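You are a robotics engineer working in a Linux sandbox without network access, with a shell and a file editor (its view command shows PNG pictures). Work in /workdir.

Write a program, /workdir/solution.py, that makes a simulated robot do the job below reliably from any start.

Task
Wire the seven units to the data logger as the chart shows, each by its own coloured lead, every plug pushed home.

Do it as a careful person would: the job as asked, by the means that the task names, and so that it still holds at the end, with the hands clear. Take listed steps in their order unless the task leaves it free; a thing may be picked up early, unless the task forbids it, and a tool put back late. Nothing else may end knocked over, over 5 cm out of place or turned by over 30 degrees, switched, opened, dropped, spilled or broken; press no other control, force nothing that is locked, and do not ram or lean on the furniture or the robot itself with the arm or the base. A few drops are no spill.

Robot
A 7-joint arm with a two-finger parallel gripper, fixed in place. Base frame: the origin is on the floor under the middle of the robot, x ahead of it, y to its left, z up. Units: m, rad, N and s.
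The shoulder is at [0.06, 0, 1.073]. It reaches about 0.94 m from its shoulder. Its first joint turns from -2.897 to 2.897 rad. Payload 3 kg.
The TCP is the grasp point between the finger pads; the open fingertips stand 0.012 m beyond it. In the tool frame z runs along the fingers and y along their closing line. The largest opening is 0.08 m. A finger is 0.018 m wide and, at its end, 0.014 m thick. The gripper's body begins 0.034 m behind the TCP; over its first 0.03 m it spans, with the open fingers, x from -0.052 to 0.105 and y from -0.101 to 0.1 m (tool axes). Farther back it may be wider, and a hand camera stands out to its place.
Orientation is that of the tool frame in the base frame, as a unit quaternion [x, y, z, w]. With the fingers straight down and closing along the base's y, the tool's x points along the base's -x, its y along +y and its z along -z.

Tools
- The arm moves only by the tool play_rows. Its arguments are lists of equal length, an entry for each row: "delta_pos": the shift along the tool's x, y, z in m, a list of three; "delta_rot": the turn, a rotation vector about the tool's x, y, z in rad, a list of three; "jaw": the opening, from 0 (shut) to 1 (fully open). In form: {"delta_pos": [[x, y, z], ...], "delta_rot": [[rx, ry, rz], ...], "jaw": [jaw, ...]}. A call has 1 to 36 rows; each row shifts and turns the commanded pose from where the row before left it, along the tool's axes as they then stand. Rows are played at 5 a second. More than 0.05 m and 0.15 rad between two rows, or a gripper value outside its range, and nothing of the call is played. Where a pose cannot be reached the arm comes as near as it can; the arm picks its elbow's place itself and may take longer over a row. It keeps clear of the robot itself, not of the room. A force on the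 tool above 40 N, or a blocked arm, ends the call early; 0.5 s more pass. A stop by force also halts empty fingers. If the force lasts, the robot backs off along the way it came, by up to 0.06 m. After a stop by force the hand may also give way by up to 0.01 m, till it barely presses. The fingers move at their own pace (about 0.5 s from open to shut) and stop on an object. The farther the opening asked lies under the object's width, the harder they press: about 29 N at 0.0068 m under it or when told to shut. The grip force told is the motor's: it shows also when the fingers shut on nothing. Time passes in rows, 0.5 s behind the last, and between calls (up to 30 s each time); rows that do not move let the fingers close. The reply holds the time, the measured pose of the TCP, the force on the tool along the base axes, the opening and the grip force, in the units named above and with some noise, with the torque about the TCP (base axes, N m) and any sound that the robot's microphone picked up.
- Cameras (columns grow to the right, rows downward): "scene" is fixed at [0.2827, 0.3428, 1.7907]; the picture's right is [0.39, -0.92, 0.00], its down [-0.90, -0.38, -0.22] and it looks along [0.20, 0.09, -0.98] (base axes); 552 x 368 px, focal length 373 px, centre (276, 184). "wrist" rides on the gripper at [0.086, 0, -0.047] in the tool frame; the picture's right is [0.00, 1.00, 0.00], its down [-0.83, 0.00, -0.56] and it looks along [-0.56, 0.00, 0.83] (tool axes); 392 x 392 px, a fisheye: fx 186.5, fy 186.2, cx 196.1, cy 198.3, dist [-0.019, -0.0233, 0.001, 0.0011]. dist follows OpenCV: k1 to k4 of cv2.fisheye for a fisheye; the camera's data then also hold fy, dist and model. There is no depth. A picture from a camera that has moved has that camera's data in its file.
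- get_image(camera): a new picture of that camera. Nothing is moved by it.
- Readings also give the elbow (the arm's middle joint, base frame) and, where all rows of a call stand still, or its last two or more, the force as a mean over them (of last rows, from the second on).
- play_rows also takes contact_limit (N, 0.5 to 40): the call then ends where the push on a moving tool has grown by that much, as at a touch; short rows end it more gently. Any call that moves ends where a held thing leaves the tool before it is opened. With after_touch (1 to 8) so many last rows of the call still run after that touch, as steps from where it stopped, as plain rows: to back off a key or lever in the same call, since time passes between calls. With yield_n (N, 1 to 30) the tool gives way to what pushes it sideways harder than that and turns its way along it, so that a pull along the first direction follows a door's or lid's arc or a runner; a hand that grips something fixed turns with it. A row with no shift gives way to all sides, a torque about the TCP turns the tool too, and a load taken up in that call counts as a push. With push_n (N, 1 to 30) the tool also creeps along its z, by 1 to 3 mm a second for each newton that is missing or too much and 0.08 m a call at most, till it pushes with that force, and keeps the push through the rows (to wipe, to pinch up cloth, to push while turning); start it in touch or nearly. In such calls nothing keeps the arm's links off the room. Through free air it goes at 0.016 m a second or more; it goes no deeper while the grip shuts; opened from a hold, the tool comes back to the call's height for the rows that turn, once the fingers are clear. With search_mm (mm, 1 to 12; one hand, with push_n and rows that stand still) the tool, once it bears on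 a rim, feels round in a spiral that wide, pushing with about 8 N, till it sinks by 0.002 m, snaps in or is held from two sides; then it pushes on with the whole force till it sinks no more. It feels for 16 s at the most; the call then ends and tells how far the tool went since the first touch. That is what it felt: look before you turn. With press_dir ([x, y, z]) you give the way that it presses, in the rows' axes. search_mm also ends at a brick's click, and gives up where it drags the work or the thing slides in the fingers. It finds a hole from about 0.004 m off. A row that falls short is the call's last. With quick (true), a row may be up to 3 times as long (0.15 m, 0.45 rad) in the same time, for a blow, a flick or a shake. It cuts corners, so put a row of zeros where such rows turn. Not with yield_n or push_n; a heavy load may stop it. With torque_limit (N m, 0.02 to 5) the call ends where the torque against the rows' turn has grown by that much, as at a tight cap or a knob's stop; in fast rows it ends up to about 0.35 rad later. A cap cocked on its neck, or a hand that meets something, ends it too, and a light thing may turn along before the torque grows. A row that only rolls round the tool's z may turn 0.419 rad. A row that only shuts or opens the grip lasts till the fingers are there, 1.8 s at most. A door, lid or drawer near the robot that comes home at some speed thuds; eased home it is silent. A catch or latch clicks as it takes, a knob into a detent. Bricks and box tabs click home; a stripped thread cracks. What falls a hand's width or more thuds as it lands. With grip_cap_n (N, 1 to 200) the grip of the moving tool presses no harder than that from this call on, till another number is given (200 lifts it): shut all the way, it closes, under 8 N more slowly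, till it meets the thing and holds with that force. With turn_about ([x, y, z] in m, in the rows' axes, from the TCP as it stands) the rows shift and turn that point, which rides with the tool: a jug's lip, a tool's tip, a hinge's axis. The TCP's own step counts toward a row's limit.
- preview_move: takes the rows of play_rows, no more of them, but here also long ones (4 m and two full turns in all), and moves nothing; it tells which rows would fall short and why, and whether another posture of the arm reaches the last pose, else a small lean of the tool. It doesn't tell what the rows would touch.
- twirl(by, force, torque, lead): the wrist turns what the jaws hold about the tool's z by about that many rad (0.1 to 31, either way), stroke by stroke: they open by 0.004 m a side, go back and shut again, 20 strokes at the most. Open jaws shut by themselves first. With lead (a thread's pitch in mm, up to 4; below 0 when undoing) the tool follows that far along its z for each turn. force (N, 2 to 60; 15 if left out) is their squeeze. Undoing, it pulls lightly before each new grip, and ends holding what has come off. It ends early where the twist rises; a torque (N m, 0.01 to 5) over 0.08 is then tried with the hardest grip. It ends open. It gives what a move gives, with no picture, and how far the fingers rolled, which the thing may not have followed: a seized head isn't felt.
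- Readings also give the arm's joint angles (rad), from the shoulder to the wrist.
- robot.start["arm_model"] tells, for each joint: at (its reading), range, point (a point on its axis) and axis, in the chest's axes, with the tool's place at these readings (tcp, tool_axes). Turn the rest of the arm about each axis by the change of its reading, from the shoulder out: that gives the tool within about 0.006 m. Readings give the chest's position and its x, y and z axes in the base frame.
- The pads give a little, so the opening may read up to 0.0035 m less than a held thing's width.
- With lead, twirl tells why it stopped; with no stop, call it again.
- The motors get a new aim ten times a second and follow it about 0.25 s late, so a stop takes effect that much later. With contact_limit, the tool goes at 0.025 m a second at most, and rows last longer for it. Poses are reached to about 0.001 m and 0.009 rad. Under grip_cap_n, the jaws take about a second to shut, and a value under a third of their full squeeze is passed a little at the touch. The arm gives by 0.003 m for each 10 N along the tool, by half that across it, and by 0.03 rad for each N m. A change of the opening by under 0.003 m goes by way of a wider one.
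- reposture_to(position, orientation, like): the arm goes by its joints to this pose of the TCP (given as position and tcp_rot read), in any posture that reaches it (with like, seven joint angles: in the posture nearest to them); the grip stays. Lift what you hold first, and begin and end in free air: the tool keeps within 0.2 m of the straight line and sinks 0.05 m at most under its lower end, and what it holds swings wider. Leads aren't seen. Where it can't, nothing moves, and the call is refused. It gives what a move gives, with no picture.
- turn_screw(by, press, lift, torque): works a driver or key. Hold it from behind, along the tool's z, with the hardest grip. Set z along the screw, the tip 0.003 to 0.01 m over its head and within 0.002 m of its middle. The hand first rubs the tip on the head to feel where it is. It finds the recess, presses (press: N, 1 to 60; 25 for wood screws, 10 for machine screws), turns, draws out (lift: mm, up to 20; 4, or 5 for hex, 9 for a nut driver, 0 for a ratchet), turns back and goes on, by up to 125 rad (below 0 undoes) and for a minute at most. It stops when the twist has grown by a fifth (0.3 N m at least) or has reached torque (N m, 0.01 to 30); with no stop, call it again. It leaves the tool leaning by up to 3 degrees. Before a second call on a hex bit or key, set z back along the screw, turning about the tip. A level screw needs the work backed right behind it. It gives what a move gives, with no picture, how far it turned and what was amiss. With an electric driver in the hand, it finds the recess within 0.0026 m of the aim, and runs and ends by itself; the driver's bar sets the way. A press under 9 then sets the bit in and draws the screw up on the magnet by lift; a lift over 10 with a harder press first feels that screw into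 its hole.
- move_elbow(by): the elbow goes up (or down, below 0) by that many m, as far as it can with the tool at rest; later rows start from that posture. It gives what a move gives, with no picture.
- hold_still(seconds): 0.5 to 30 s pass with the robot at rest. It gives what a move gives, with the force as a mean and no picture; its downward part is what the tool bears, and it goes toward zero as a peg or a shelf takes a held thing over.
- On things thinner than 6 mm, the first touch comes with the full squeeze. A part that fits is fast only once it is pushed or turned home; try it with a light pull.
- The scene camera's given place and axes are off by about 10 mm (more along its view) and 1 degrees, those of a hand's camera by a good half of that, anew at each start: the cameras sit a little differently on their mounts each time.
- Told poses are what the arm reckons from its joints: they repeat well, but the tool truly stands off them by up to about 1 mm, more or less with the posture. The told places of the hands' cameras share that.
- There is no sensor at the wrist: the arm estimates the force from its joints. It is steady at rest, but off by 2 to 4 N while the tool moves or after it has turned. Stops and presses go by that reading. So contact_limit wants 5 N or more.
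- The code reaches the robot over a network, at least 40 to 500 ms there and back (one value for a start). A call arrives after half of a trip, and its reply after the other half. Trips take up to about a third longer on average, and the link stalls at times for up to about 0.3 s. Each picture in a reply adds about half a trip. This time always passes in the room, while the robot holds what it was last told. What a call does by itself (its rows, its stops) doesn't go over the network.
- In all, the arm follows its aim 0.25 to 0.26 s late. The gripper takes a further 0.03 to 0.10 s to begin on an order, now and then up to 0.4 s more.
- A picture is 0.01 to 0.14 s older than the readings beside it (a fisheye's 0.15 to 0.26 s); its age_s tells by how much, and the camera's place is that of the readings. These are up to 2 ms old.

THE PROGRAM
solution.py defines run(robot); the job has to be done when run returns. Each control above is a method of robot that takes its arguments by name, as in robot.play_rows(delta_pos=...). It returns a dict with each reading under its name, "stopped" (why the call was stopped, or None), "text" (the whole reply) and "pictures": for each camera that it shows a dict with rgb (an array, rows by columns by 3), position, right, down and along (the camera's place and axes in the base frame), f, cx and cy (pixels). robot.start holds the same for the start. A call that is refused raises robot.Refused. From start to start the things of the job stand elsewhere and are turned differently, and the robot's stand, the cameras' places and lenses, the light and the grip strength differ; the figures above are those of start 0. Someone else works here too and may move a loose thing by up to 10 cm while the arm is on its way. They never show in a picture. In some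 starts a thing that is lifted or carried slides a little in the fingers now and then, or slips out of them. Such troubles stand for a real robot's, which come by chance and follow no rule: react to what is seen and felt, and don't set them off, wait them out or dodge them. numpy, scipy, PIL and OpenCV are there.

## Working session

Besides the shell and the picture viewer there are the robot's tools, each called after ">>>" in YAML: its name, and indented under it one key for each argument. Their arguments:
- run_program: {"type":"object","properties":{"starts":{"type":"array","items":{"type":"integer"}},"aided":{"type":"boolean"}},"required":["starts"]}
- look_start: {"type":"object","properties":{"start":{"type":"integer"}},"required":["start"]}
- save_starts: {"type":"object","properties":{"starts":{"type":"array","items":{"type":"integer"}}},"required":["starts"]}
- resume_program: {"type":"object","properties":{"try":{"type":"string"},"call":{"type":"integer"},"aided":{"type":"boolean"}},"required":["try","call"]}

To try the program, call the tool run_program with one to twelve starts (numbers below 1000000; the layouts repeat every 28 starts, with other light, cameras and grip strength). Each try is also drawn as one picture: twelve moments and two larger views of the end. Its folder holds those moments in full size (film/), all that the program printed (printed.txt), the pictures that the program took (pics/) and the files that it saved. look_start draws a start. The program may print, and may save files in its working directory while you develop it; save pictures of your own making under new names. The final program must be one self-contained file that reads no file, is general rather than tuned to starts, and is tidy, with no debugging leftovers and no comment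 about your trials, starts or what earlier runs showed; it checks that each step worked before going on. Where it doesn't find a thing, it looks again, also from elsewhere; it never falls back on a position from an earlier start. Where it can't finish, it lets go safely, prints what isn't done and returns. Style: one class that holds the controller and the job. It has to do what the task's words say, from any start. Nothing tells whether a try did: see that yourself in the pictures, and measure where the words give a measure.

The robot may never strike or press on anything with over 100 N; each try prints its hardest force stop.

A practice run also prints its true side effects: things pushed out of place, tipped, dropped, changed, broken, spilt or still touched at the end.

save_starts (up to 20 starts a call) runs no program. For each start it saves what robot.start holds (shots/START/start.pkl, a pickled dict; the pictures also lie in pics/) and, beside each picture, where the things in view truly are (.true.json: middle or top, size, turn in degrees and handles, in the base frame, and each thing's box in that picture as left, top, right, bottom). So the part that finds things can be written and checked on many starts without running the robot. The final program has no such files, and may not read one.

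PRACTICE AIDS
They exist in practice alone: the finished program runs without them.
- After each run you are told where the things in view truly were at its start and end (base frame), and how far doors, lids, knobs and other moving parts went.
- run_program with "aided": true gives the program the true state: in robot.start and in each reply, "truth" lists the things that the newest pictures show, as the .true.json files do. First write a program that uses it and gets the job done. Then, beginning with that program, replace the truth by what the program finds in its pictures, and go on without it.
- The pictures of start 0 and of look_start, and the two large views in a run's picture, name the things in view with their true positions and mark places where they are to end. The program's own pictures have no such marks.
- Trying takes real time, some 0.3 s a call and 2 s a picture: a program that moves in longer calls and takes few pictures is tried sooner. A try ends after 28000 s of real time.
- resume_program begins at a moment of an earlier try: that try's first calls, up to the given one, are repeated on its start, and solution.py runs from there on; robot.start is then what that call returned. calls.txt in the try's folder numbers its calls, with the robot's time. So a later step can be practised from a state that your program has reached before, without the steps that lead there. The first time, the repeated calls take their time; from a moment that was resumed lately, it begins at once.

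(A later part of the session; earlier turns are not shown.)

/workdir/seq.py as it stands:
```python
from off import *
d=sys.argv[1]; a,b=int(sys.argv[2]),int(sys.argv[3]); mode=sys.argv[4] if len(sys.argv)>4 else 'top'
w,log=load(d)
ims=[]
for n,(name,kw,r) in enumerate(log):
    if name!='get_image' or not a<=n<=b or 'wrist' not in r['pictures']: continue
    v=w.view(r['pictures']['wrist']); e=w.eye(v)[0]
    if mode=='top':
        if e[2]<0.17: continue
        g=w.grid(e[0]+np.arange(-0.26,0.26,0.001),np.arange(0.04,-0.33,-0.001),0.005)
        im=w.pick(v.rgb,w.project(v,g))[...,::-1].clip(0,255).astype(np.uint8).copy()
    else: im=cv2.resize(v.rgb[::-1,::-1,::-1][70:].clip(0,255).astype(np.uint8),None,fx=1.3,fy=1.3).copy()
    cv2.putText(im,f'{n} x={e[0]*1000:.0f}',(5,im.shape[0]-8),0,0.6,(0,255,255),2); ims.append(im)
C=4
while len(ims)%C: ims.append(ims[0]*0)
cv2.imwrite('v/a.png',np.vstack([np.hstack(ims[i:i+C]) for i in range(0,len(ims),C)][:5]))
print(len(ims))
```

>>> run_program:
  starts: [1,2,3,4,5,6,7,17]
  aided: true

```text
start 1: the program ran to its end; ended at 638 s after 447 calls; force stops 0; side effects: none; picture: runs/012_start1/film.png
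truly, at the start (base frame, m): red lead middle [0.353, 0.421, 0.745]; red plug middle [0.388, 0.557, 0.746], turned -22.0 degrees; red plug middle [0.432, 0.533, 0.746], turned -24.0 degrees; green lead middle [0.226, 0.599, 0.743]; green plug middle [0.331, 0.683, 0.746], turned -61.0 degrees; green plug middle [0.354, 0.641, 0.746], turned -62.0 degrees; yellow lead middle [0.425, 0.394, 0.744]; yellow plug middle [0.549, 0.453, 0.746], turned -75.0 degrees; yellow plug middle [0.563, 0.406, 0.746], turned -71.0 degrees; blue lead middle [0.427, 0.38, 0.744]; blue plug middle [0.471, 0.509, 0.747], turned -33.0 degrees; blue plug middle [0.513, 0.486, 0.747], turned -29.0 degrees; white lead middle [0.63, 0.186, 0.743]; white plug middle [0.741, 0.262, 0.746], turned -45.0 degrees; white plug middle [0.707, 0.296, 0.746], turned -45.0 degrees; purple lead middle [0.536, 0.338, 0.743]
truly, at the end (base frame, m): red lead middle [0.363, 0.573, 0.752]; red plug middle [0.356, 0.73, 0.78], turned -45.0 degrees; green lead middle [0.39, 0.527, 0.761]; green plug middle [0.407, 0.676, 0.78], turned -45.0 degrees; green plug middle [0.565, 0.518, 0.78], turned -45.0 degrees; yellow lead middle [0.472, 0.449, 0.761]; yellow plug middle [0.462, 0.624, 0.78], turned -45.0 degrees; yellow plug middle [0.647, 0.439, 0.78], turned -45.0 degrees; blue lead middle [0.48, 0.424, 0.757]; blue plug middle [0.514, 0.571, 0.78], turned -45.0 degrees; blue plug middle [0.62, 0.465, 0.78], turned -45.0 degrees; white lead middle [0.643, 0.257, 0.758]; white plug middle [0.778, 0.305, 0.78], turned -45.0 degrees; white plug middle [0.699, 0.383, 0.78], turned -45.0 degrees; purple lead middle [0.667, 0.245, 0.76]; purple plug middle [0.833, 0.253, 0.78], turned -45.0 degrees
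2] pitch 3 m0.96
     hand port 1 w 0.017 [([0.4, 0.6, -0.6], 90)]
     entry [0.6, -4.2, -1.0]  [0.5, -1.6, -1.1]
     press [0.5, 0.4, -0.8] snap [-0.1, -2.1, 1.0]
[264] t=430 green->FORCE at [-392.5, -59.1] 44 m0.94 grip c1.8 h18 d1 hold c1.3 h44 d80
     near [0.9, 1.1, -1.9] pitch -2 m0.96
     hand FORCE w 0.017 [([-0.3, -1.5, 0.4], 89)]
     entry [0.6, -3.6, 0.0]  [-1.3, -0.9, 0.7]
     press [0.4, 0.9, 0.1] snap [3.1, -20.8, 3.1]
[283] t=460 red->BEACON at [-266.8, -113.9] 20 m0.96 grip c0.3 h20 d3 hold c0.3 h20 d9
[283] t=460 red->port 2 at [-225.4, -100.4] 14 m0.72 grip c7.2 h5 d6 sh RUN50 hold c1.3 h17 d76
     near [0.1, 0.5, -1.1] pitch 5 m0.95
     hand BEACON w 0.0112 [([-0.3, 0.7, -0.6], 90)]
     entry [0.9, -3.5, 0.6]  [0.2, 1.6, 0.6]
     press [0.8, 0.8, 0.7] snap [3.3, -5.6, 0.9]
no free red plug was seen
     seat FORCE [-0.3, 1.3, -1.1] m0.95
     seat BEACON [-0.8, 0.9, -0.3] m0.90
     seat BUMPER [-0.6, 1.1, 0.4] m0.94
     seat CAMERA [-0.2, 1.4, -1.3] m0.94
     seat port 4 [-0.1, 0.5, -0.9] m0.95
     seat port 3 [-0.4, 0.8, -1.5] m0.95
     seat port 1 [-0.9, 0.8, -0.8] m0.91
     seat port 5 [-0.3, -0.3, -1.4] m0.94
     seat port 6 [-0.9, -0.8, -1.1] m0.97
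     seat port 7 [-0.1, 0.9, -0.7] m0.96
     seat TRACKER [-0.5, 0.9, -1.8] m0.93
     seat SONAR [-1.5, -1.3, 0.6] m0.94
     seat 12 V [-0.1, 1.1, -0.7] m0.95
no free red plug was seen
     seat FORCE [-0.4, 1.4, -1.1] m0.96
     seat BEACON [-1.0, 1.1, 0.0] m0.91
     seat BUMPER [-0.5, 1.1, 0.4] m0.94
     seat CAMERA [-0.3, 0.9, -1.7] m0.95
     seat port 4 [-0.2, 0.7, -0.9] m0.95
     seat port 3 [-0.4, 1.0, -1.6] m0.95
     seat port 1 [-1.1, 1.0, -0.3] m0.91
     seat port 5 [-0.1, -0.3, -1.4] m0.96
     seat port 6 [-0.9, -1.0, -1.1] m0.97
     seat port 7 [-0.1, 0.6, -1.0] m0.95
     seat TRACKER [-0.2, 0.6, -1.7] m0.92
     seat SONAR [-1.3, -1.2, 0.4] m0.93
     seat 12 V [0.0, 0.7, -0.4] m0.95
no free red plug was seen
     seat FORCE [-0.4, 1.0, -1.4] m0.96
     seat BEACON [-0.7, 0.3, -0.5] m0.90
     seat BUMPER [-0.6, 1.0, 0.4] m0.94
     seat CAMERA [-0.3, 0.6, -1.8] m0.95
     seat port 4 [-0.2, 0.5, -1.0] m0.94
     seat port 3 [-0.5, 0.7, -1.7] m0.95
     seat port 1 [-1.3, 0.7, -0.4] m0.91
     seat port 5 [-0.2, -0.1, -1.4] m0.94
     seat port 6 [-0.8, -0.8, -1.2] m0.97
     seat port 7 [-0.1, 0.8, -0.7] m0.96
     seat TRACKER [-0.6, 0.3, -2.1] m0.93
     seat SONAR [-1.4, -1.8, 0.4] m0.91
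     seat 12 V [-0.2, 0.7, -1.0] m0.95
FILLED 13 t 632.1

start 2: the program ran to its end; ended at 529 s after 354 calls; force stops 0; side effects: none; picture: runs/012_start2/film.png
truly, at the start (base frame, m): red lead middle [0.21, 0.363, 0.744]; red plug middle [0.256, 0.494, 0.746], turned -36.0 degrees; red plug middle [0.3, 0.466, 0.746], turned -29.0 degrees; green lead middle [0.112, 0.556, 0.743]; green plug middle [0.21, 0.649, 0.746], turned -57.0 degrees; green plug middle [0.236, 0.609, 0.746], turned -57.0 degrees; yellow lead middle [0.428, 0.235, 0.743]; yellow plug middle [0.458, 0.369, 0.746], turned -22.0 degrees; yellow plug middle [0.502, 0.351, 0.746], turned -22.0 degrees; blue lead middle [0.25, 0.443, 0.743]; blue plug middle [0.37, 0.517, 0.747], turned -66.0 degrees; blue plug middle [0.38, 0.469, 0.747], turned -63.0 degrees; white lead middle [0.576, 0.123, 0.743]; white plug middle [0.684, 0.208, 0.746], turned -38.0 degrees; white plug middle [0.647, 0.236, 0.746], turned -41.0 degrees; purple lead middle [0.532, 0.136, 0.744]
truly, at the end (base frame, m): red lead middle [0.307, 0.501, 0.761]; red plug middle [0.25, 0.695, 0.78], turned -44.0 degrees; red plug middle [0.487, 0.457, 0.78], turned -45.0 degrees; green lead middle [0.294, 0.478, 0.762]; green plug middle [0.301, 0.64, 0.78], turned -45.0 degrees; green plug middle [0.459, 0.482, 0.78], turned -46.0 degrees; yellow lead middle [0.366, 0.414, 0.761]; yellow plug middle [0.356, 0.589, 0.78], turned -45.0 degrees; yellow plug middle [0.541, 0.403, 0.78], turned -45.0 degrees; blue lead middle [0.363, 0.412, 0.757]; blue plug middle [0.408, 0.536, 0.78], turned -45.0 degrees; blue plug middle [0.514, 0.43, 0.78], turned -45.0 degrees; white lead middle [0.54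, 0.218, 0.758]; white plug middle [0.672, 0.269, 0.78], turned -45.0 degrees; white plug middle [0.593, 0.348, 0.78], turned -45.0 degrees; purple lead middle [0.562, 0.209, 0.76]
 -12 m0.94 grip c2.3 h-12 d6 RUN20 hold c0.8 h-12 d26
[231] t=350 green->port 1 at [-361.7, -81.8] -12 m0.90 grip c4.7 h-12 d3 sh RUN35 hold c0.8 h-12 d28
   DRAW [231] t=350 green [-361.7, -81.8] c0.8 h-12 d28  to [-381.7, -130.0]
[244] t=368 green->FORCE at [-408.5, -71.4] -12 m0.94 grip c2.9 h-12 d6 RUN35 hold c0.8 h-12 d26
[244] t=368 green->port 1 at [-379.7, -125.4] 2 m0.95 grip c0.0 h2 d3 hold c0.3 h2 d3
     near [-0.1, 0.6, -1.2] pitch 3 m0.95
     hand port 1 w 0.0172 [([-0.1, 0.5, -0.3], 92)]
     entry [-1.4, -8.6, -0.3]  [-0.1, -2.0, 0.4]
   [257] t=390.8 stop: stopped in row 2: it sank and bears again, or is held from two sides; the comman [-1.1, -0.5, 0.6]
     search [0.5, 0.1, 0.1] snap [-0.4, -1.1, 0.6]
[263] t=397 green->FORCE at [-402.9, -71.0] 47 m0.95 grip c18.5 h21 d6 RUN50 hold c1.6 h53 d108
   DRAW [263] t=397 green [-402.9, -71.0] c1.6 h53 d108  to [-302.9, -80.0]
[279] t=420 green->FORCE at [-364.9, -104.7] 54 m0.96 grip c5.0 h37 d6 sh RUN50 hold c1.2 h54 d64
     near [-0.1, 0.9, -1.1] pitch 3 m0.94
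     hand FORCE w 0.0168 [([0.7, 2.8, -1.3], 90)]
     entry [0.5, -8.4, -0.7]  [3.3, -1.3, 1.2]
   [294] t=444.7 stop: stopped in row 2: it sank and bears again, or is held from two sides; the comman [1.0, -2.0, -0.4]
     search [0.4, -2.2, -0.2] snap [2.1, -0.7, -0.4]
[300] t=452 orange->port 7 at [277.2, -150.1] 17 m0.95 grip c0.0 h17 d3 hold c0.3 h17 d3
[300] t=452 orange->12 V at [323.0, -136.0] 18 m0.96 grip c0.0 h18 d3 hold c0.3 h18 d3
     near [-0.3, 0.5, -1.1] pitch 3 m0.96
     hand port 7 w 0.012 []
     entry [0.9, -2.6, -0.9]  [2.2, 1.9, 0.9]
     press [0.8, 1.8, -0.7] snap [1.0, -20.4, -0.9]
[319] t=482 orange->12 V at [322.9, -128.5] -50 m0.97 grip c0.0 h-50 d2 hold c0.3 h-50 d3
     near [0.3, 0.6, -0.8] pitch 4 m0.97
     hand 12 V w 0.012 []
     entry [0.8, -4.2, -0.4]  [0.0, 1.1, 0.1]
     press [0.9, 0.0, -0.4] snap [-1.6, -3.1, -0.2]
     seat BEACON [-0.4, 0.2, -0.9] m0.91
     seat FORCE [-0.3, 0.8, -1.2] m0.97
     seat BUMPER [-0.5, 0.9, 0.3] m0.96
     seat CAMERA [-0.1, 0.9, -1.8] m0.95
     seat port 2 [-0.6, 0.2, -0.8] m0.95
     seat port 4 [-0.0, 1.0, -0.7] m0.96
     seat port 3 [-0.5, 1.0, -1.7] m0.96
     seat port 1 [-1.1, 1.0, -0.1] m0.93
     seat port 6 [-0.8, -0.6, -1.3] m0.97
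     seat port 5 [-0.7, 1.2, -0.4] m0.94
     seat port 7 [0.1, 0.8, -0.5] m0.96
     seat SONAR [-0.5, -0.0, -1.2] m0.92
     seat TRACKER [0.9, 0.7, -1.2] m0.94
     seat 12 V [0.5, 0.8, 0.4] m0.95
FILLED 14 t 524.0

start 3: the program ran to its end; ended at 519 s after 352 calls; force stops 0; side effects: none; picture: runs/012_start3/film.png
truly, at the start (base frame, m): red lead middle [0.306, 0.346, 0.743]; red plug middle [0.436, 0.394, 0.746], turned -80.0 degrees; red plug middle [0.444, 0.346, 0.746], turned -80.0 degrees; green lead middle [0.16, 0.382, 0.743]; green plug middle [0.275, 0.453, 0.746], turned -68.0 degrees; green plug middle [0.293, 0.409, 0.746], turned -68.0 degrees; yellow lead middle [0.47, 0.08, 0.743]; yellow plug middle [0.563, 0.181, 0.746], turned -53.0 degrees; yellow plug middle [0.593, 0.143, 0.746], turned -53.0 degrees; blue lead middle [0.424, 0.154, 0.743]; blue plug middle [0.465, 0.285, 0.747], turned -27.0 degrees; blue plug middle [0.507, 0.263, 0.747], turned -28.0 degrees; white lead middle [0.675, -0.058, 0.743]; white plug middle [0.753, 0.053, 0.746], turned -25.0 degrees; white plug middle [0.71, 0.073, 0.746], turned -25.0 degrees; purple lead middle [0.577, 0.002, 0.743]
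truly, at the end (base frame, m): red lead middle [0.41, 0.329, 0.767]; red plug middle [0.594, 0.28, 0.78], turned 135.0 degrees; red plug middle [0.356, 0.518, 0.78], turned 136.0 degrees; green lead middle [0.406, 0.298, 0.759]; green plug middle [0.407, 0.464, 0.78], turned -45.0 degrees; green plug middle [0.565, 0.306, 0.78], turned -45.0 degrees; yellow lead middle [0.473, 0.237, 0.76]; yellow plug middle [0.462, 0.412, 0.78], turned -45.0 degrees; yellow plug middle [0.647, 0.227, 0.78], turned -45.0 degrees; blue lead middle [0.475, 0.216, 0.756]; blue plug middle [0.514, 0.359, 0.78], turned -45.0 degrees; blue plug middle [0.62, 0.253, 0.78], turned -45.0 degrees; white lead middle [0.643, 0.045, 0.758]; white plug middle [0.778, 0.092, 0.78], turned -45.0 degrees; white plug middle [0.699, 0.171, 0.78], turned -45.0 degrees; purple lead middle [0.666, 0.035, 0.76]
1, -1.1, -0.8]
     press [0.5, 0.7, 0.3] snap [0.6, -20.6, 2.2]
[220] t=331 purple->port 5 at [61.3, -92.9] 18 m0.96 grip c0.0 h18 d2 hold c0.3 h18 d3
[220] t=331 purple->TRACKER at [107.6, -85.1] 10 m0.95 grip c0.0 h10 d3 hold c0.3 h10 d3
     near [-0.2, 0.5, -0.9] pitch 3 m0.95
     hand TRACKER w 0.0151 []
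     entry [0.3, -4.0, 0.5]  [-0.4, -1.3, -0.8]
     press [0.7, 1.3, 0.5] snap [-4.1, -17.7, 4.1]
[239] t=360 purple->port 5 at [61.9, -91.6] 35 m0.95 grip c0.1 h26 d3 hold c0.6 h35 d14
     near [0.1, 0.8, -1.6] pitch 4 m0.95
     hand port 5 w 0.0151 []
     entry [0.3, -1.4, 0.0]  [1.8, -1.6, -3.8]
     press [0.5, 3.2, 0.2] snap [-1.0, -10.3, -1.9]
[258] t=388 white->port 6 at [151.7, -75.8] 20 m0.98 grip c0.0 h20 d2 hold c0.3 h20 d3
[258] t=388 white->SONAR at [197.1, -59.3] 20 m0.98 grip c0.1 h12 d2 hold c0.6 h20 d14
     near [-0.1, 0.3, -1.1] pitch 3 m0.99
     hand port 6 w 0.017 [([-0.1, -0.1, -0.8], 91)]
     entry [0.7, -3.4, 0.0]  [1.1, 0.6, 0.6]
     press [0.7, 1.1, 0.1] snap [-3.9, -17.0, 3.7]
[277] t=416 white->SONAR at [198.0, -56.4] 5 m0.98 grip c0.0 h5 d3 hold c0.3 h5 d3
     near [-0.0, -0.0, -0.1] pitch 5 m0.99
     hand SONAR w 0.0173 [([0.8, -0.8, -0.8], 91)]
     entry [0.4, -4.2, -0.8]  [-0.5, -1.2, 0.6]
     press [0.3, 1.0, -0.6] snap [-2.2, -18.5, 0.5]
[296] t=443 orange->port 7 at [260.3, -85.3] 9 m0.95 grip c2.9 h9 d3 RUN50 hold c0.9 h6 d36
[296] t=443 orange->12 V at [308.1, -78.3] 8 m0.94 grip c0.0 h8 d2 hold c0.3 h8 d3
     near [-0.1, 0.5, -0.7] pitch 8 m0.95
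     hand 12 V w 0.0122 []
     entry [0.2, -4.6, -0.5]  [0.3, -1.3, 0.7]
     press [0.7, 0.6, -0.4] snap [-9.8, -18.9, 0.8]
[315] t=471 orange->port 7 at [260.4, -86.0] 10 m0.95 grip c3.1 h10 d6 RUN35 hold c0.9 h10 d36
     near [0.3, 0.9, -1.3] pitch 8 m0.95
     hand port 7 w 0.0122 []
     entry [0.6, -3.9, 0.2]  [0.1, -0.5, 0.5]
     press [0.6, 0.4, 0.1] snap [-4.4, -20.5, 1.1]
     seat FORCE [-0.3, 1.2, -1.1] m0.96
     seat BEACON [-0.5, 0.4, -0.8] m0.92
     seat CAMERA [-0.3, 0.9, -1.7] m0.95
     seat BUMPER [-0.7, 1.0, 0.7] m0.96
     seat port 3 [-0.5, 0.9, -1.6] m0.96
     seat port 1 [-1.3, 1.2, 0.4] m0.91
     seat port 2 [-1.0, 0.9, -0.3] m0.95
     seat port 4 [-0.1, 0.8, -0.8] m0.96
     seat port 5 [-0.9, 0.6, -0.9] m0.95
     seat port 6 [-0.8, -1.1, -0.7] m0.99
     seat port 7 [-0.1, 0.6, -1.0] m0.96
     seat TRACKER [0.4, 1.6, -0.5] m0.93
     seat SONAR [-0.1, 0.1, -0.5] m0.98
     seat 12 V [0.2, 1.5, 0.2] m0.95
FILLED 14 t 514.1

start 4: the program ran to its end; ended at 618 s after 447 calls; force stops 0; side effects: none; picture: runs/012_start4/film.png
truly, at the start (base frame, m): red lead middle [0.265, 0.418, 0.743]; red plug middle [0.374, 0.501, 0.746], turned -63.0 degrees; red plug middle [0.396, 0.458, 0.746], turned -63.0 degrees; green lead middle [0.171, 0.538, 0.743]; green plug middle [0.286, 0.608, 0.746], turned -69.0 degrees; green plug middle [0.303, 0.563, 0.746], turned -69.0 degrees; yellow lead middle [0.426, 0.25, 0.743]; yellow plug middle [0.508, 0.36, 0.746], turned -47.0 degrees; yellow plug middle [0.541, 0.325, 0.746], turned -47.0 degrees; blue lead middle [0.328, 0.309, 0.743]; blue plug middle [0.418, 0.413, 0.747], turned -51.0 degrees; blue plug middle [0.448, 0.375, 0.747], turned -51.0 degrees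; white lead middle [0.66, 0.038, 0.743]; white plug middle [0.707, 0.165, 0.746], turned -9.0 degrees; white plug middle [0.66, 0.173, 0.746], turned -13.0 degrees; purple lead middle [0.478, 0.186, 0.743]
truly, at the end (base frame, m): red lead middle [0.369, 0.435, 0.762]; red plug middle [0.32, 0.624, 0.78], turned -45.0 degrees; red plug middle [0.558, 0.386, 0.78], turned -45.0 degrees; green lead middle [0.359, 0.417, 0.758]; green plug middle [0.372, 0.569, 0.78], turned -45.0 degrees; green plug middle [0.53, 0.411, 0.78], turned -45.0 degrees; yellow lead middle [0.44, 0.341, 0.76]; yellow plug middle [0.426, 0.518, 0.78], turned -45.0 degrees; yellow plug middle [0.612, 0.333, 0.78], turned -45.0 degrees; blue lead middle [0.442, 0.32, 0.756]; blue plug middle [0.479, 0.465, 0.78], turned -45.0 degrees; blue plug middle [0.585, 0.359, 0.78], turned -45.0 degrees; white lead middle [0.62, 0.138, 0.762]; white plug middle [0.743, 0.198, 0.78], turned -46.0 degrees; white plug middle [0.664, 0.276, 0.78], turned -43.0 degrees; purple lead middle [0.627, 0.145, 0.765]
[-1.1, 0.1, 0.0]
     press [0.0, 1.3, -0.0] snap [-7.6, -18.9, 3.6]
[291] t=415 orange->port 7 at [253.1, -73.3] -39 m0.89 grip c19.4 h-22 d6 sh RUN50 hold c2.2 h41 d158
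   DRAW [291] t=415 orange [253.1, -73.3] c2.2 h41 d158  to [293.1, -80.0]
the orange cable no longer lies where it did
[313] t=436 orange->port 7 at [255.5, -75.2] -40 m0.90 grip c32.0 h-22 d2 sh RUN35 hold c2.2 h38 d149
   DRAW [313] t=436 orange [255.5, -75.2] c2.2 h38 d149  to [295.5, -80.0]
[329] t=460 orange->port 7 at [209.7, -167.0] 102 m0.96 grip c2.5 h102 d3 sh RUN35 hold c0.9 h100 d36
     near [-0.2, 0.6, -0.1] pitch 6 m0.91
the fingers closed to 0.0043 m on the orange plug
[345] t=481 orange->port 7 at [179.7, -172.4] 97 m0.91 grip c2.8 h97 d3 sh RUN35 hold c0.9 h97 d40
     near [-0.2, 0.6, -0.1] pitch 7 m0.88
the fingers closed to 0.0022 m on the orange plug
[361] t=502 orange->port 7 at [147.3, -183.8] 102 m0.86 grip c1.7 h93 d2 sh hold c1.0 h96 d48
     near [-0.1, -0.2, 2.4] pitch 7 m0.80
     hand port 7 w 0.0118 []
     entry [-0.0, -6.9, 0.2] snap [-1.3, 0.3, -0.3]
[378] t=528 red->BEACON at [-288.1, -62.9] -17 m0.89 grip c0.4 h-17 d3 hold c0.3 h-17 d9
[378] t=528 red->port 2 at [-242.4, -78.1] -18 m0.88 grip c5.5 h-18 d3 sh RUN50 hold c1.0 h-15 d44
     near [0.4, 0.2, -0.6] pitch 4 m0.92
     hand BEACON w 0.0111 [([0.7, 1.8, -0.9], 90)]
     entry [-0.3, -2.7, 0.5]  [-2.1, 4.7, -0.4]
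     press [-0.7, 0.7, 0.5] snap [1.9, -18.9, 4.7]
[397] t=556 red->port 2 at [-242.2, -78.2] -19 m0.86 grip c5.2 h-19 d2 sh RUN50 hold c1.0 h-16 d44
   DRAW [397] t=556 red [-242.2, -78.2] c1.0 h-16 d44  to [-292.2, -100.0]
[410] t=573 red->port 2 at [-263.1, -76.2] -13 m0.94 grip c2.7 h-13 d3 RUN35 hold c0.8 h-10 d32
     near [-0.2, 0.6, -1.7] pitch 4 m0.95
     hand port 2 w 0.0111 [([-0.0, -0.6, -1.9], 90)]
     entry [-0.5, -4.2, 0.1]  [-0.1, -1.1, 0.6]
     press [-0.4, 1.5, 0.1] snap [-1.1, -19.2, 5.4]
     seat FORCE [0.5, 1.5, -0.1] m0.96
     seat BEACON [0.1, 0.9, -1.1] m0.89
     seat BUMPER [-0.5, 1.2, 0.3] m0.95
     seat CAMERA [-0.0, 0.6, -1.6] m0.95
     seat port 4 [-0.1, 0.6, -0.7] m0.95
     seat port 3 [-0.1, 0.5, -1.1] m0.96
     seat port 1 [-0.8, 0.9, -0.9] m0.89
     seat port 2 [-0.7, 0.5, -0.6] m0.93
     seat port 5 [-0.4, 1.1, -0.9] m0.94
     seat port 6 [-0.2, -1.2, -0.8] m0.96
     seat port 7 [-0.2, 0.5, -1.1] m0.95
     seat TRACKER [-0.1, 0.3, -1.4] m0.95
     seat SONAR [-1.1, -1.0, 0.0] m0.91
     seat 12 V [0.1, 0.6, -0.6] m0.95
FILLED 14 t 613.8

start 5: the program ran to its end; ended at 709 s after 465 calls; force stops 0; side effects: none; picture: runs/012_start5/film.png
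truly, at the start (base frame, m): red lead middle [0.159, 0.459, 0.743]; red plug middle [0.261, 0.551, 0.746], turned -58.0 degrees; red plug middle [0.287, 0.511, 0.746], turned -58.0 degrees; green lead middle [0.102, 0.552, 0.743]; green plug middle [0.187, 0.657, 0.746], turned -49.0 degrees; green plug middle [0.218, 0.621, 0.746], turned -49.0 degrees; yellow lead middle [0.333, 0.32, 0.743]; yellow plug middle [0.453, 0.388, 0.746], turned -70.0 degrees; yellow plug middle [0.469, 0.343, 0.746], turned -70.0 degrees; blue lead middle [0.25, 0.383, 0.743]; blue plug middle [0.363, 0.46, 0.747], turned -66.0 degrees; blue plug middle [0.383, 0.416, 0.747], turned -66.0 degrees; white lead middle [0.516, 0.081, 0.743]; white plug middle [0.615, 0.173, 0.746], turned -39.0 degrees; white plug middle [0.578, 0.201, 0.746], turned -38.0 degrees; purple lead middle [0.442, 0.251, 0.743]
truly, at the end (base frame, m): red lead middle [0.298, 0.506, 0.76]; red plug middle [0.25, 0.695, 0.78], turned -44.0 degrees; red plug middle [0.487, 0.457, 0.78], turned -45.0 degrees; green lead middle [0.296, 0.477, 0.76]; green plug middle [0.301, 0.64, 0.78], turned -45.0 degrees; green plug middle [0.458, 0.482, 0.781], turned -45.0 degrees; yellow lead middle [0.367, 0.414, 0.76]; yellow plug middle [0.356, 0.589, 0.78], turned -45.0 degrees; yellow plug middle [0.541, 0.403, 0.78], turned -45.0 degrees; blue lead middle [0.373, 0.389, 0.756]; blue plug middle [0.408, 0.536, 0.78], turned -45.0 degrees; blue plug middle [0.514, 0.43, 0.78], turned -45.0 degrees; white lead middle [0.573, 0.198, 0.757]; white plug middle [0.672, 0.269, 0.78], turned -43.0 degrees; white plug middle [0.593, 0.347, 0.78], turned -42.0 degrees; purple lead middle [0.553, 0.222, 0.761]
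5.4, 0.1, -9.8]  [-2.8, -2.8, 1.0]
     regrip [-0.2, 3.2, -4.5]  [-0.7, -1.4, 3.9]
the orange plug did not go home in port 7
[322] t=495 orange->port 7 at [91.9, -68.6] 65 m0.91 grip None hold c0.9 h19 d39
[322] t=495 orange->12 V at [296.0, -149.9] -75 m0.95 grip c0.0 h-75 d2 hold c0.3 h-75 d3
     near [-0.5, 1.2, -1.8] pitch 7 m0.96
     hand 12 V w 0.0122 []
     entry [1.1, -4.9, -0.1]  [-0.1, -1.4, -1.4]
     press [1.5, 0.2, 0.1] snap [-3.9, -22.3, 2.9]
[341] t=526 orange->port 7 at [87.2, -46.9] 106 m0.86 grip None hold c1.1 h17 d48
   DRAW [341] t=526 orange [87.2, -46.9] c1.1 h17 d48  to [147.2, -80.0]
[357] t=545 orange->port 7 at [81.8, -62.0] 109 m0.84 grip None hold c1.2 h23 d49
   DRAW [357] t=545 orange [81.8, -62.0] c1.2 h23 d49  to [21.8, -130.0]
[373] t=566 orange->port 7 at [-16.3, -224.0] 155 m0.97 grip None hold c1.0 h123 d51
   DRAW [373] t=566 orange [-16.3, -224.0] c1.0 h123 d51  to [93.7, -150.0]
the orange cable no longer lies where it did
[380] t=579 orange->port 7 at [-16.1, -224.3] 155 m0.97 grip None hold c1.2 h117 d62
   DRAW [380] t=579 orange [-16.1, -224.3] c1.2 h117 d62  to [93.9, -150.0]
the orange cable no longer lies where it did
[387] t=590 orange->port 7 at [-16.0, -224.0] 155 m0.98 grip None hold c1.3 h120 d36
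   DRAW [387] t=590 orange [-16.0, -224.0] c1.3 h120 d36  to [44.0, -190.0]
[403] t=615 orange->port 7 at [-22.6, -240.6] 109 m0.97 grip c0.0 h109 d2 hold c0.3 h109 d3
     near [-1.0, 0.2, 2.3] pitch 12 m0.92
     hand port 7 w 0.0122 []
     entry [-0.6, -8.3, -0.8]  [-1.6, 0.4, -0.1]
     search [-0.5, -8.3, -0.5]  [2.1, -5.2, 1.3]
the orange plug did not find the mouth of port 7
[427] t=666 orange->port 7 at [114.9, -70.7] 15 m0.94 grip c0.7 h15 d3 hold c1.7 h15 d3
     near [-0.6, -1.8, 4.5] pitch -6 m0.91
     hand port 7 w 0.0122 []
     entry [0.6, -6.7, 0.2]  [3.3, -0.9, 0.2]
     press [0.7, -1.2, -0.1] snap [0.4, -3.8, 0.7]
     seat BEACON [0.6, 1.6, -0.9] m0.94
     seat FORCE [0.9, 1.4, 0.4] m0.97
     seat BUMPER [-0.2, 0.9, -0.0] m0.97
     seat CAMERA [0.3, 0.7, -1.0] m0.96
     seat port 4 [-0.2, 0.8, -1.3] m0.96
     seat port 3 [-0.5, 0.9, -1.9] m0.96
     seat port 2 [-0.8, 0.8, -0.6] m0.95
     seat port 1 [-1.5, 0.4, -0.1] m0.94
     seat port 5 [-0.5, 0.9, -0.8] m0.96
     seat port 6 [0.5, -1.4, -0.2] m0.95
     seat port 7 [0.6, 0.8, 0.0] m0.96
     seat TRACKER [-0.4, 1.2, -1.4] m0.96
     seat SONAR [-0.4, -0.3, -0.7] m0.96
     seat 12 V [-0.1, 1.6, -0.6] m0.95
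FILLED 14 t 704.4

start 6: the program ran to its end; ended at 986 s after 703 calls; force stops 0; side effects: none; picture: runs/012_start6/film.png
truly, at the start (base frame, m): red lead middle [0.333, 0.31, 0.743]; red plug middle [0.34, 0.453, 0.746], turned -13.0 degrees; red plug middle [0.382, 0.432, 0.746], turned -11.0 degrees; green lead middle [0.246, 0.48, 0.743]; green plug middle [0.313, 0.597, 0.746], turned -40.0 degrees; green plug middle [0.35, 0.567, 0.746], turned -40.0 degrees; yellow lead middle [0.486, 0.272, 0.743]; yellow plug middle [0.594, 0.357, 0.746], turned -62.0 degrees; yellow plug middle [0.617, 0.315, 0.746], turned -62.0 degrees; blue lead middle [0.357, 0.313, 0.745]; blue plug middle [0.441, 0.422, 0.747], turned -47.0 degrees; blue plug middle [0.471, 0.386, 0.747], turned -46.0 degrees; white lead middle [0.607, 0.117, 0.743]; white plug middle [0.728, 0.179, 0.746], turned -55.0 degrees; white plug middle [0.698, 0.215, 0.746], turned -49.0 degrees; purple lead middle [0.586, 0.18, 0.744]
truly, at the end (base frame, m): red lead middle [0.408, 0.465, 0.762]; red plug middle [0.356, 0.659, 0.78], turned -44.0 degrees; red plug middle [0.593, 0.422, 0.78], turned -45.0 degrees; green lead middle [0.402, 0.444, 0.759]; green plug middle [0.407, 0.605, 0.78], turned -45.0 degrees; green plug middle [0.565, 0.447, 0.78], turned -45.0 degrees; yellow lead middle [0.478, 0.376, 0.762]; yellow plug middle [0.462, 0.554, 0.78], turned -45.0 degrees; yellow plug middle [0.647, 0.368, 0.78], turned -45.0 degrees; blue lead middle [0.469, 0.367, 0.759]; blue plug middle [0.514, 0.5, 0.781], turned -45.0 degrees; blue plug middle [0.617, 0.394, 0.78], turned -50.0 degrees; white lead middle [0.701, 0.174, 0.763]; white plug middle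 [0.777, 0.234, 0.781], turned 133.0 degrees; white plug middle [0.7, 0.31, 0.779], turned 141.0 degrees; purple lead middle [0.678, 0.178, 0.77]
3.5]
   [558] t=794.3 stop: stopped in row 2: it sank and bears again, or is held from two sides; the comman [-1.1, -2.5, 0.8]
     search [0.3, -5.4, 0.8]  [1.0, -2.5, 0.8]
     press [0.6, -1.1, 1.1] snap [-1.2, -0.4, 1.8]
[566] t=804 white->SONAR at [166.0, -25.1] 11 m0.97 grip None hold c0.7 h-3 d9
   DRAW [566] t=804 white [166.0, -25.1] c0.7 h-3 d9  to [56.0, -180.0]
     near [-0.5, -0.2, 1.3] pitch 1 m0.98
something lies in the way of the fingers at the white lead
[577] t=816 white->SONAR at [165.6, -24.6] 12 m0.98 grip None hold c1.2 h6 d28
   DRAW [577] t=816 white [165.6, -24.6] c1.2 h6 d28  to [55.6, -180.0]
[590] t=835 white->SONAR at [46.5, -173.6] 73 m0.75 grip c0.1 h73 d3 hold c0.5 h73 d3
     near [-0.3, 1.3, -2.9] pitch 3 m0.81
the fingers closed to 0.0204 m on the white plug
[605] t=853 white->SONAR at [53.3, -176.1] 73 m0.81 grip c0.0 h73 d3 hold c0.3 h73 d3
     near [-0.1, 2.0, 1.1] pitch -0 m0.78
the fingers closed to 0.0204 m on the white plug
[620] t=873 white->SONAR at [50.2, -176.4] 76 m0.73 grip c2.3 h76 d0 hold c0.9 h70 d36
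     near [-0.2, 1.6, -2.4] pitch 3 m0.82
the fingers closed to 0.0204 m on the white plug
[635] t=892 white->SONAR at [57.4, -179.6] 74 m0.87 grip c0.0 h74 d2 hold c0.3 h74 d3
     near [-0.1, 0.8, 3.7] pitch -1 m0.83
the fingers closed to 0.0200 m on the white plug
[650] t=910 white->SONAR at [56.9, -181.4] 77 m0.85 grip c2.0 h77 d3 hold c0.3 h77 d9
     near [-0.4, 1.6, 2.1] pitch -1 m0.78
the fingers closed to 0.0204 m on the white plug
[665] t=930 white->SONAR at [58.6, -183.1] 77 m0.88 grip c0.3 h77 d6 hold c0.3 h77 d9
     near [-0.4, 0.5, 4.1] pitch -2 m0.79
     hand SONAR w 0.0174 [([0.7, -1.6, -1.8], 89)]
     entry [0.8, -7.7, -0.2]  [-0.6, -4.0, -0.2]
   [681] t=963.8 stop: stopped in row 2: it sank and bears again, or is held from two sides; the comman [-0.4, 0.5, -0.6]
     search [-0.9, 2.5, 1.7] snap [-0.6, 0.1, -0.6]
     seat FORCE [0.1, 1.4, -0.8] m0.96
     seat BEACON [-0.4, 1.0, -0.4] m0.91
     seat BUMPER [-0.4, 1.1, 0.4] m0.96
     seat CAMERA [0.2, 0.8, -1.6] m0.96
     seat port 4 [-0.2, 1.2, -0.9] m0.96
     seat port 3 [-2.3, -0.8, -2.7] m0.85
     seat port 1 [-1.3, 1.5, 0.5] m0.93
     seat port 2 [-1.1, 0.8, -0.4] m0.93
     seat port 5 [-1.2, -1.4, -1.7] m0.94
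     seat port 6 [1.2, -2.2, -0.1] m0.82
     seat port 7 [0.0, 0.2, -1.1] m0.97
     seat 12 V [0.5, 0.3, 0.5] m0.96
     seat TRACKER [0.3, -0.1, -2.1] m0.95
     seat SONAR [-2.0, -1.5, 1.5] m0.80
FILLED 14 t 981.3

start 7: the program ran to its end; ended at 802 s after 773 calls; force stops 0; side effects: none; picture: runs/012_start7/film.png
truly, at the start (base frame, m): red lead middle [0.328, 0.344, 0.743]; red plug middle [0.42, 0.446, 0.746], turned -52.0 degrees; red plug middle [0.45, 0.408, 0.746], turned -52.0 degrees; green lead middle [0.324, 0.465, 0.743]; green plug middle [0.351, 0.598, 0.746], turned -22.0 degrees; green plug middle [0.396, 0.58, 0.746], turned -22.0 degrees; yellow lead middle [0.53, 0.252, 0.743]; yellow plug middle [0.641, 0.334, 0.746], turned -64.0 degrees; yellow plug middle [0.662, 0.291, 0.746], turned -64.0 degrees; blue lead middle [0.46, 0.303, 0.743]; blue plug middle [0.556, 0.401, 0.747], turned -54.0 degrees; blue plug middle [0.584, 0.362, 0.747], turned -54.0 degrees; white lead middle [0.529, 0.077, 0.742]; white plug middle [0.654, 0.129, 0.746], turned -57.0 degrees; white plug middle [0.627, 0.169, 0.746], turned -57.0 degrees; purple lead middle [0.589, 0.178, 0.743]
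truly, at the end (base frame, m): red lead middle [0.438, 0.436, 0.765]; red plug middle [0.391, 0.624, 0.78], turned -44.0 degrees; red plug middle [0.629, 0.386, 0.78], turned -45.0 degrees; green lead middle [0.433, 0.416, 0.759]; green plug middle [0.442, 0.569, 0.78], turned -45.0 degrees; green plug middle [0.6, 0.412, 0.78], turned -47.0 degrees; yellow lead middle [0.508, 0.343, 0.759]; yellow plug middle [0.497, 0.518, 0.78], turned -45.0 degrees; yellow plug middle [0.683, 0.333, 0.78], turned -45.0 degrees; blue lead middle [0.514, 0.319, 0.757]; blue plug middle [0.55, 0.465, 0.78], turned -45.0 degrees; blue plug middle [0.656, 0.359, 0.78], turned -45.0 degrees; white lead middle [0.685, 0.144, 0.757]; white plug middle [0.814, 0.198, 0.78], turned -45.0 degrees; white plug middle [0.735, 0.277, 0.78], turned -45.0 degrees; purple lead middle [0.667, 0.252, 0.771]
70 red->port 2 at [-217.6, -123.6] -27 m0.79 grip c4.4 h-27 d6 sh RUN50 hold c1.1 h-35 d60
   DRAW [648] t=670 red [-217.6, -123.6] c1.1 h-35 d60  to [-217.6, -190.0]
[661] t=691 red->port 2 at [-192.4, -170.6] -37 m0.95 grip c1.3 h-37 d6 RUN20 hold c0.3 h-37 d9
     near [-0.1, 0.6, -0.0] pitch 12 m0.96
     hand port 2 w 0.0112 [([0.1, -0.1, 1.4], 90)]
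     entry [-0.8, -2.4, -0.5]  [-0.6, 0.1, 0.6]
     press [-0.9, 2.0, -0.6] snap [-2.7, -15.3, 2.1]
     seat FORCE [0.1, 1.2, -0.7] m0.95
     seat BEACON [-0.3, 0.2, -1.3] m0.89
     seat BUMPER [0.1, 1.2, -0.0] m0.95
     seat CAMERA [0.9, 0.6, -0.4] m0.95
     seat port 4 [0.0, 0.1, -0.7] m0.95
     seat port 3 [0.3, 0.5, -1.3] m0.95
     seat port 1 [-1.1, 0.3, -1.2] m0.90
     seat port 2 [-0.3, 0.4, -0.8] m0.94
     seat port 6 [-0.1, -1.3, -0.6] m0.97
     seat port 7 [0.4, 1.2, 0.2] m0.96
     seat SONAR [-0.5, -0.5, -0.4] m0.96
     seat 12 V [0.4, 1.2, 0.5] m0.89
[699] t=737 purple->port 5 at [225.5, -19.4] -59 m0.58 grip None hold None
the purple lead offers no hold
[704] t=743 purple->port 5 at [226.1, -19.7] -50 m0.63 grip None hold None
the purple lead offers no hold
[709] t=747 purple->port 5 at [226.6, -19.2] -49 m0.61 grip None hold None
the purple lead offers no hold
[715] t=752 purple->port 5 at [226.0, -19.0] -58 m0.56 grip None hold None
the purple lead offers no hold
[721] t=757 purple->port 5 at [226.1, -18.7] -57 m0.58 grip None hold None
the purple lead offers no hold
[727] t=761 purple->port 5 at [225.8, -19.0] -58 m0.60 grip None hold None
the purple lead offers no hold
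[733] t=766 purple->port 5 at [225.8, -19.0] -58 m0.59 grip None hold None
the purple lead offers no hold
[739] t=770 purple->port 5 at [225.9, -19.2] -58 m0.59 grip None hold None
the purple lead offers no hold
[745] t=775 purple->port 5 at [226.0, -19.2] -58 m0.58 grip None hold None
the purple lead offers no hold
[751] t=780 purple->port 5 at [226.5, -18.9] -58 m0.59 grip None hold None
the purple lead offers no hold
     seat FORCE [0.3, 1.2, -0.3] m0.96
     seat BEACON [-0.0, 0.8, -1.3] m0.89
     seat BUMPER [-0.3, 1.2, 0.2] m0.96
     seat CAMERA [0.5, 0.6, -1.0] m0.95
     seat port 4 [0.1, 0.4, -0.5] m0.95
     seat port 3 [0.2, 0.9, -0.9] m0.96
     seat port 1 [-1.4, 0.3, -0.6] m0.90
     seat port 2 [-0.5, 0.7, -0.7] m0.94
     seat port 6 [-0.5, -1.9, -0.9] m0.96
     seat port 7 [0.2, 0.6, -0.4] m0.96
     seat SONAR [-0.6, -1.0, -0.3] m0.97
     seat 12 V [0.3, 0.9, -0.0] m0.90
FILLED 12 t 796.7

start 17: the program ran to its end; ended at 511 s after 361 calls; force stops 0; side effects: none; picture: runs/012_start17/film.png
truly, at the start (base frame, m): red lead middle [0.347, 0.439, 0.743]; red plug middle [0.416, 0.558, 0.746], turned -40.0 degrees; red plug middle [0.453, 0.527, 0.746], turned -40.0 degrees; green lead middle [0.216, 0.583, 0.743]; green plug middle [0.319, 0.67, 0.746], turned -60.0 degrees; green plug middle [0.343, 0.629, 0.746], turned -60.0 degrees; yellow lead middle [0.491, 0.278, 0.743]; yellow plug middle [0.589, 0.371, 0.746], turned -55.0 degrees; yellow plug middle [0.617, 0.335, 0.746], turned -57.0 degrees; blue lead middle [0.447, 0.318, 0.744]; blue plug middle [0.508, 0.44, 0.747], turned -34.0 degrees; blue plug middle [0.548, 0.413, 0.747], turned -41.0 degrees; white lead middle [0.713, 0.125, 0.743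]; white plug middle [0.808, 0.221, 0.746], turned -34.0 degrees; white plug middle [0.768, 0.248, 0.746], turned -34.0 degrees; purple lead middle [0.614, 0.173, 0.743]
truly, at the end (base frame, m): red lead middle [0.441, 0.506, 0.76]; red plug middle [0.391, 0.695, 0.78], turned -45.0 degrees; red plug middle [0.629, 0.457, 0.78], turned -45.0 degrees; green lead middle [0.433, 0.48, 0.76]; green plug middle [0.442, 0.64, 0.781], turned -45.0 degrees; green plug middle [0.6, 0.482, 0.78], turned -45.0 degrees; yellow lead middle [0.521, 0.428, 0.765]; yellow plug middle [0.683, 0.403, 0.78], turned -45.0 degrees; yellow plug middle [0.497, 0.589, 0.78], turned -45.0 degrees; blue lead middle [0.514, 0.39, 0.756]; blue plug middle [0.55, 0.536, 0.78], turned -45.0 degrees; blue plug middle [0.656, 0.43, 0.78], turned -45.0 degrees; white lead middle [0.728, 0.206, 0.765]; white plug middle [0.735, 0.347, 0.78], turned -44.0 degrees; white plug middle [0.813, 0.269, 0.781], turned -45.0 degrees; purple lead middle [0.7, 0.214, 0.758]
-249.3, -90.2] 5 m0.94 grip c0.0 h5 d3 hold c0.3 h5 d3
     near [-0.3, 0.2, -0.2] pitch 5 m0.94
     hand port 2 w 0.011 [([-0.2, 1.8, -0.6], 90)]
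     entry [0.2, -4.0, -0.3]  [-0.6, 1.1, -1.2]
     press [0.2, 0.1, -0.4] snap [0.7, -3.8, -1.2]
[223] t=318 red->BEACON at [-294.8, -90.4] 38 m0.95 grip c0.2 h30 d2 hold c0.8 h24 d3
     near [-0.5, 0.6, -1.7] pitch 4 m0.94
     hand BEACON w 0.011 [([-0.3, 1.4, -1.6], 89)]
     entry [0.1, -4.8, -0.4]  [0.2, 0.6, -0.6]
     press [0.0, -0.3, -0.0] snap [0.7, -4.1, 0.3]
[242] t=346 green->FORCE at [-446.6, -80.7] -14 m0.92 grip c0.0 h-14 d3 hold c0.3 h-14 d3
[242] t=346 green->port 1 at [-400.0, -92.6] -15 m0.95 grip c1.4 h-15 d6 RUN20 hold c0.6 h-15 d14
     near [0.2, 1.0, -1.5] pitch 4 m0.96
     hand port 1 w 0.017 [([-0.4, -1.9, -1.6], 91)]
     entry [-0.0, -3.9, -0.5]  [0.1, -0.4, 0.8]
     press [0.3, 1.4, -0.2] snap [0.3, -3.7, -1.1]
[263] t=377 green->FORCE at [-439.6, -78.3] 56 m0.95 grip None hold c1.8 h59 d132
   DRAW [263] t=377 green [-439.6, -78.3] c1.8 h59 d132  to [-329.6, -80.0]
[279] t=401 green->FORCE at [-397.3, -104.5] 47 m0.97 grip c3.2 h39 d3 RUN50 hold c0.8 h47 d28
     near [-0.3, 0.6, -1.1] pitch -1 m0.94
     hand FORCE w 0.017 [([-0.3, -2.1, -1.6], 84)]
     entry [0.4, -4.7, 2.2]  [-1.8, -0.6, 1.1]
     press [0.3, 1.3, 1.8] snap [3.0, -17.1, 6.8]
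[300] t=432 yellow->BUMPER at [0.9, -108.2] -12 m0.96 grip c0.1 h-12 d2 hold c0.3 h-12 d9
     near [0.2, 0.9, -1.9] pitch 5 m0.96
     hand BUMPER w 0.011 [([0.4, 0.8, -0.6], 90)]
     entry [0.2, -3.7, 0.1]  [-0.3, -0.0, -0.6]
     press [0.4, 0.8, 0.3] snap [1.9, -20.2, -0.3]
[322] t=464 yellow->port 4 at [-53.1, -99.5] -58 m0.82 grip c3.7 h-32 d3 RUN50 hold c1.2 h-63 d68
     near [-0.8, 1.1, -2.0] pitch 1 m0.90
     hand port 4 w 0.011 [([0.2, -1.0, -1.6], 90)]
     entry [0.2, -3.2, -0.2]  [1.1, -0.5, 0.8]
     press [0.1, 1.7, 0.1] snap [0.3, 0.1, 0.6]
     seat BEACON [-0.8, 0.0, -0.4] m0.93
     seat FORCE [-0.1, 0.7, -1.3] m0.96
     seat CAMERA [-0.7, 0.7, -2.3] m0.96
     seat BUMPER [-0.5, 0.8, 0.7] m0.96
     seat port 3 [0.0, 1.1, -1.2] m0.96
     seat port 2 [-0.9, 1.0, -0.2] m0.94
     seat port 1 [-1.1, 1.4, 0.2] m0.90
     seat port 4 [0.1, 1.0, -0.4] m0.95
     seat port 5 [-1.1, 0.7, -1.5] m0.94
     seat port 7 [-0.0, 0.9, -1.0] m0.96
     seat port 6 [-0.5, -1.1, -1.3] m0.97
     seat TRACKER [-0.7, 1.5, -1.6] m0.94
     seat 12 V [-0.1, 1.9, -0.6] m0.93
     seat SONAR [-1.9, -0.8, 1.4] m0.96
FILLED 14 t 506.3
```

```bash
cd /workdir && cat > brief.sh <<'E'
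#!/bin/bash
# brief.sh RUN : only the unusual lines
f=runs/$1/dev.txt; [ -f $f ] || f=runs/$1/printed.txt
grep -v "^     seat \|^     near\|^     entry\|^     hand\|press .*snap\|grip c0\.[0-9]\|it sank and bears" $f | cut -c1-170 | awk '{k=$0; if (k!=p) print; p=k}'
E
chmod +x brief.sh; for s in 7; do echo == $s; ./brief.sh 012_start$s | head -60; done; python3 seq.py runs/012_start1 280 335
```

```text
== 7
frame [0.6905 0.3402 0.7396] mount [2.5, -5.6, -4.5, 5.2, -1.1, -6.4]
order ('yellow', 'purple', 'white', 'blue', 'green', 'red', 'orange') {('yellow', 'red'): 1.2, ('purple', 'white'): 1.7, ('green', 'red'): 0.8}
[47] t=75 yellow->port 4 at [11.7, -57.5] -43 m0.89 grip c1.2 h-17 d2 hold c1.0 h-43 d44
[104] t=164 white->port 6 at [78.4, -165.5] -11 m0.90 grip c2.1 h-11 d2 sh RUN20 hold c0.8 h-11 d26
[104] t=164 white->SONAR at [122.8, -175.7] -11 m0.82 grip c1.2 h-20 d3 sh hold c1.0 h-11 d48
[123] t=192 white->port 6 at [63.2, -150.4] 44 m0.95 grip c2.4 h44 d3 sh RUN35 hold c1.8 h44 d26 sh
   [149] HEARD ['heard: pop']
     search [-0.2, 1.6, 0.8] snap [0.5, -0.1, 1.3]
the fingers found no plug in port 5
   [179] HEARD ['heard: pop']
the purple plug has come out of TRACKER
no free green plug was seen
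no free red plug was seen
something lies in the way of the fingers at the orange plug
[436] t=413 orange->port 7 at [301.9, -84.0] 21 m0.94 grip c2.2 h21 d0 hold c0.6 h21 d14
the fingers closed to 0.0000 m on the orange plug
[455] t=430 orange->port 7 at [302.4, -84.5] 21 m0.94 grip c2.2 h21 d0 hold c0.6 h21 d14
[455] t=430 orange->12 V at [344.0, -66.6] 22 m0.93 grip c2.0 h22 d3 hold c0.3 h22 d9
[513] t=502 purple->port 5 at [226.8, -20.5] -50 m0.59 grip None hold None
the purple lead offers no hold
[518] t=508 purple->port 5 at [227.0, -20.1] -51 m0.64 grip None hold None
the purple lead offers no hold
[524] t=513 purple->port 5 at [226.7, -19.4] -59 m0.65 grip None hold None
the purple lead offers no hold
[529] t=519 purple->port 5 at [226.8, -19.5] -50 m0.67 grip None hold None
the purple lead offers no hold
[534] t=524 purple->port 5 at [226.4, -19.7] -50 m0.62 grip None hold None
the purple lead offers no hold
[540] t=529 purple->port 5 at [225.9, -19.0] -59 m0.63 grip None hold None
the purple lead offers no hold
[546] t=533 purple->port 5 at [226.1, -19.0] -59 m0.64 grip None hold None
the purple lead offers no hold
[552] t=538 purple->port 5 at [225.9, -19.2] -58 m0.62 grip None hold None
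the purple lead offers no hold
[558] t=542 purple->port 5 at [226.0, -19.2] -59 m0.62 grip None hold None
the purple lead offers no hold
[564] t=547 purple->port 5 at [226.2, -19.1] -58 m0.62 grip None hold None
the purple lead offers no hold
[597] t=590 green->FORCE at [-418.1, -58.8] 49 m0.93 grip None hold c1.2 h35 d32
   DRAW [597] t=590 green [-418.1, -58.8] c1.2 h35 d32  to [-418.1, -100.0]
[629] t=640 red->port 2 at [-218.1, -125.4] -5 m0.85 grip c3.0 h-5 d2 sh RUN35 hold c0.8 h-8 d32
[648] t=670 red->port 2 at [-217.6, -123.6] -27 m0.79 grip c4.4 h-27 d6 sh RUN50 hold c1.1 h-35 d60
   DRAW [648] t=670 red [-217.6, -123.6] c1.1 h-35 d60  to [-217.6, -190.0]
[661] t=691 red->port 2 at [-192.4, -170.6] -37 m0.95 grip c1.3 h-37 d6 RUN20 hold c0.3 h-37 d9
[699] t=737 purple->port 5 at [225.5, -19.4] -59 m0.58 grip None hold None
the purple lead offers no hold
[704] t=743 purple->port 5 at [226.1, -19.7] -50 m0.63 grip None hold None
the purple lead offers no hold
[709] t=747 purple->port 5 at [226.6, -19.2] -49 m0.61 grip None hold None
the purple lead offers no hold
[715] t=752 purple->port 5 at [226.0, -19.0] -58 m0.56 grip None hold None
the purple lead offers no hold
[721] t=757 purple->port 5 at [226.1, -18.7] -57 m0.58 grip None hold None
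the purple lead offers no hold
[727] t=761 purple->port 5 at [225.8, -19.0] -58 m0.60 grip None hold None
the purple lead offers no hold
[733] t=766 purple->port 5 at [225.8, -19.0] -58 m0.59 grip None hold None
the purple lead offers no hold
[739] t=770 purple->port 5 at [225.9, -19.2] -58 m0.59 grip None hold None
the purple lead offers no hold
16
```

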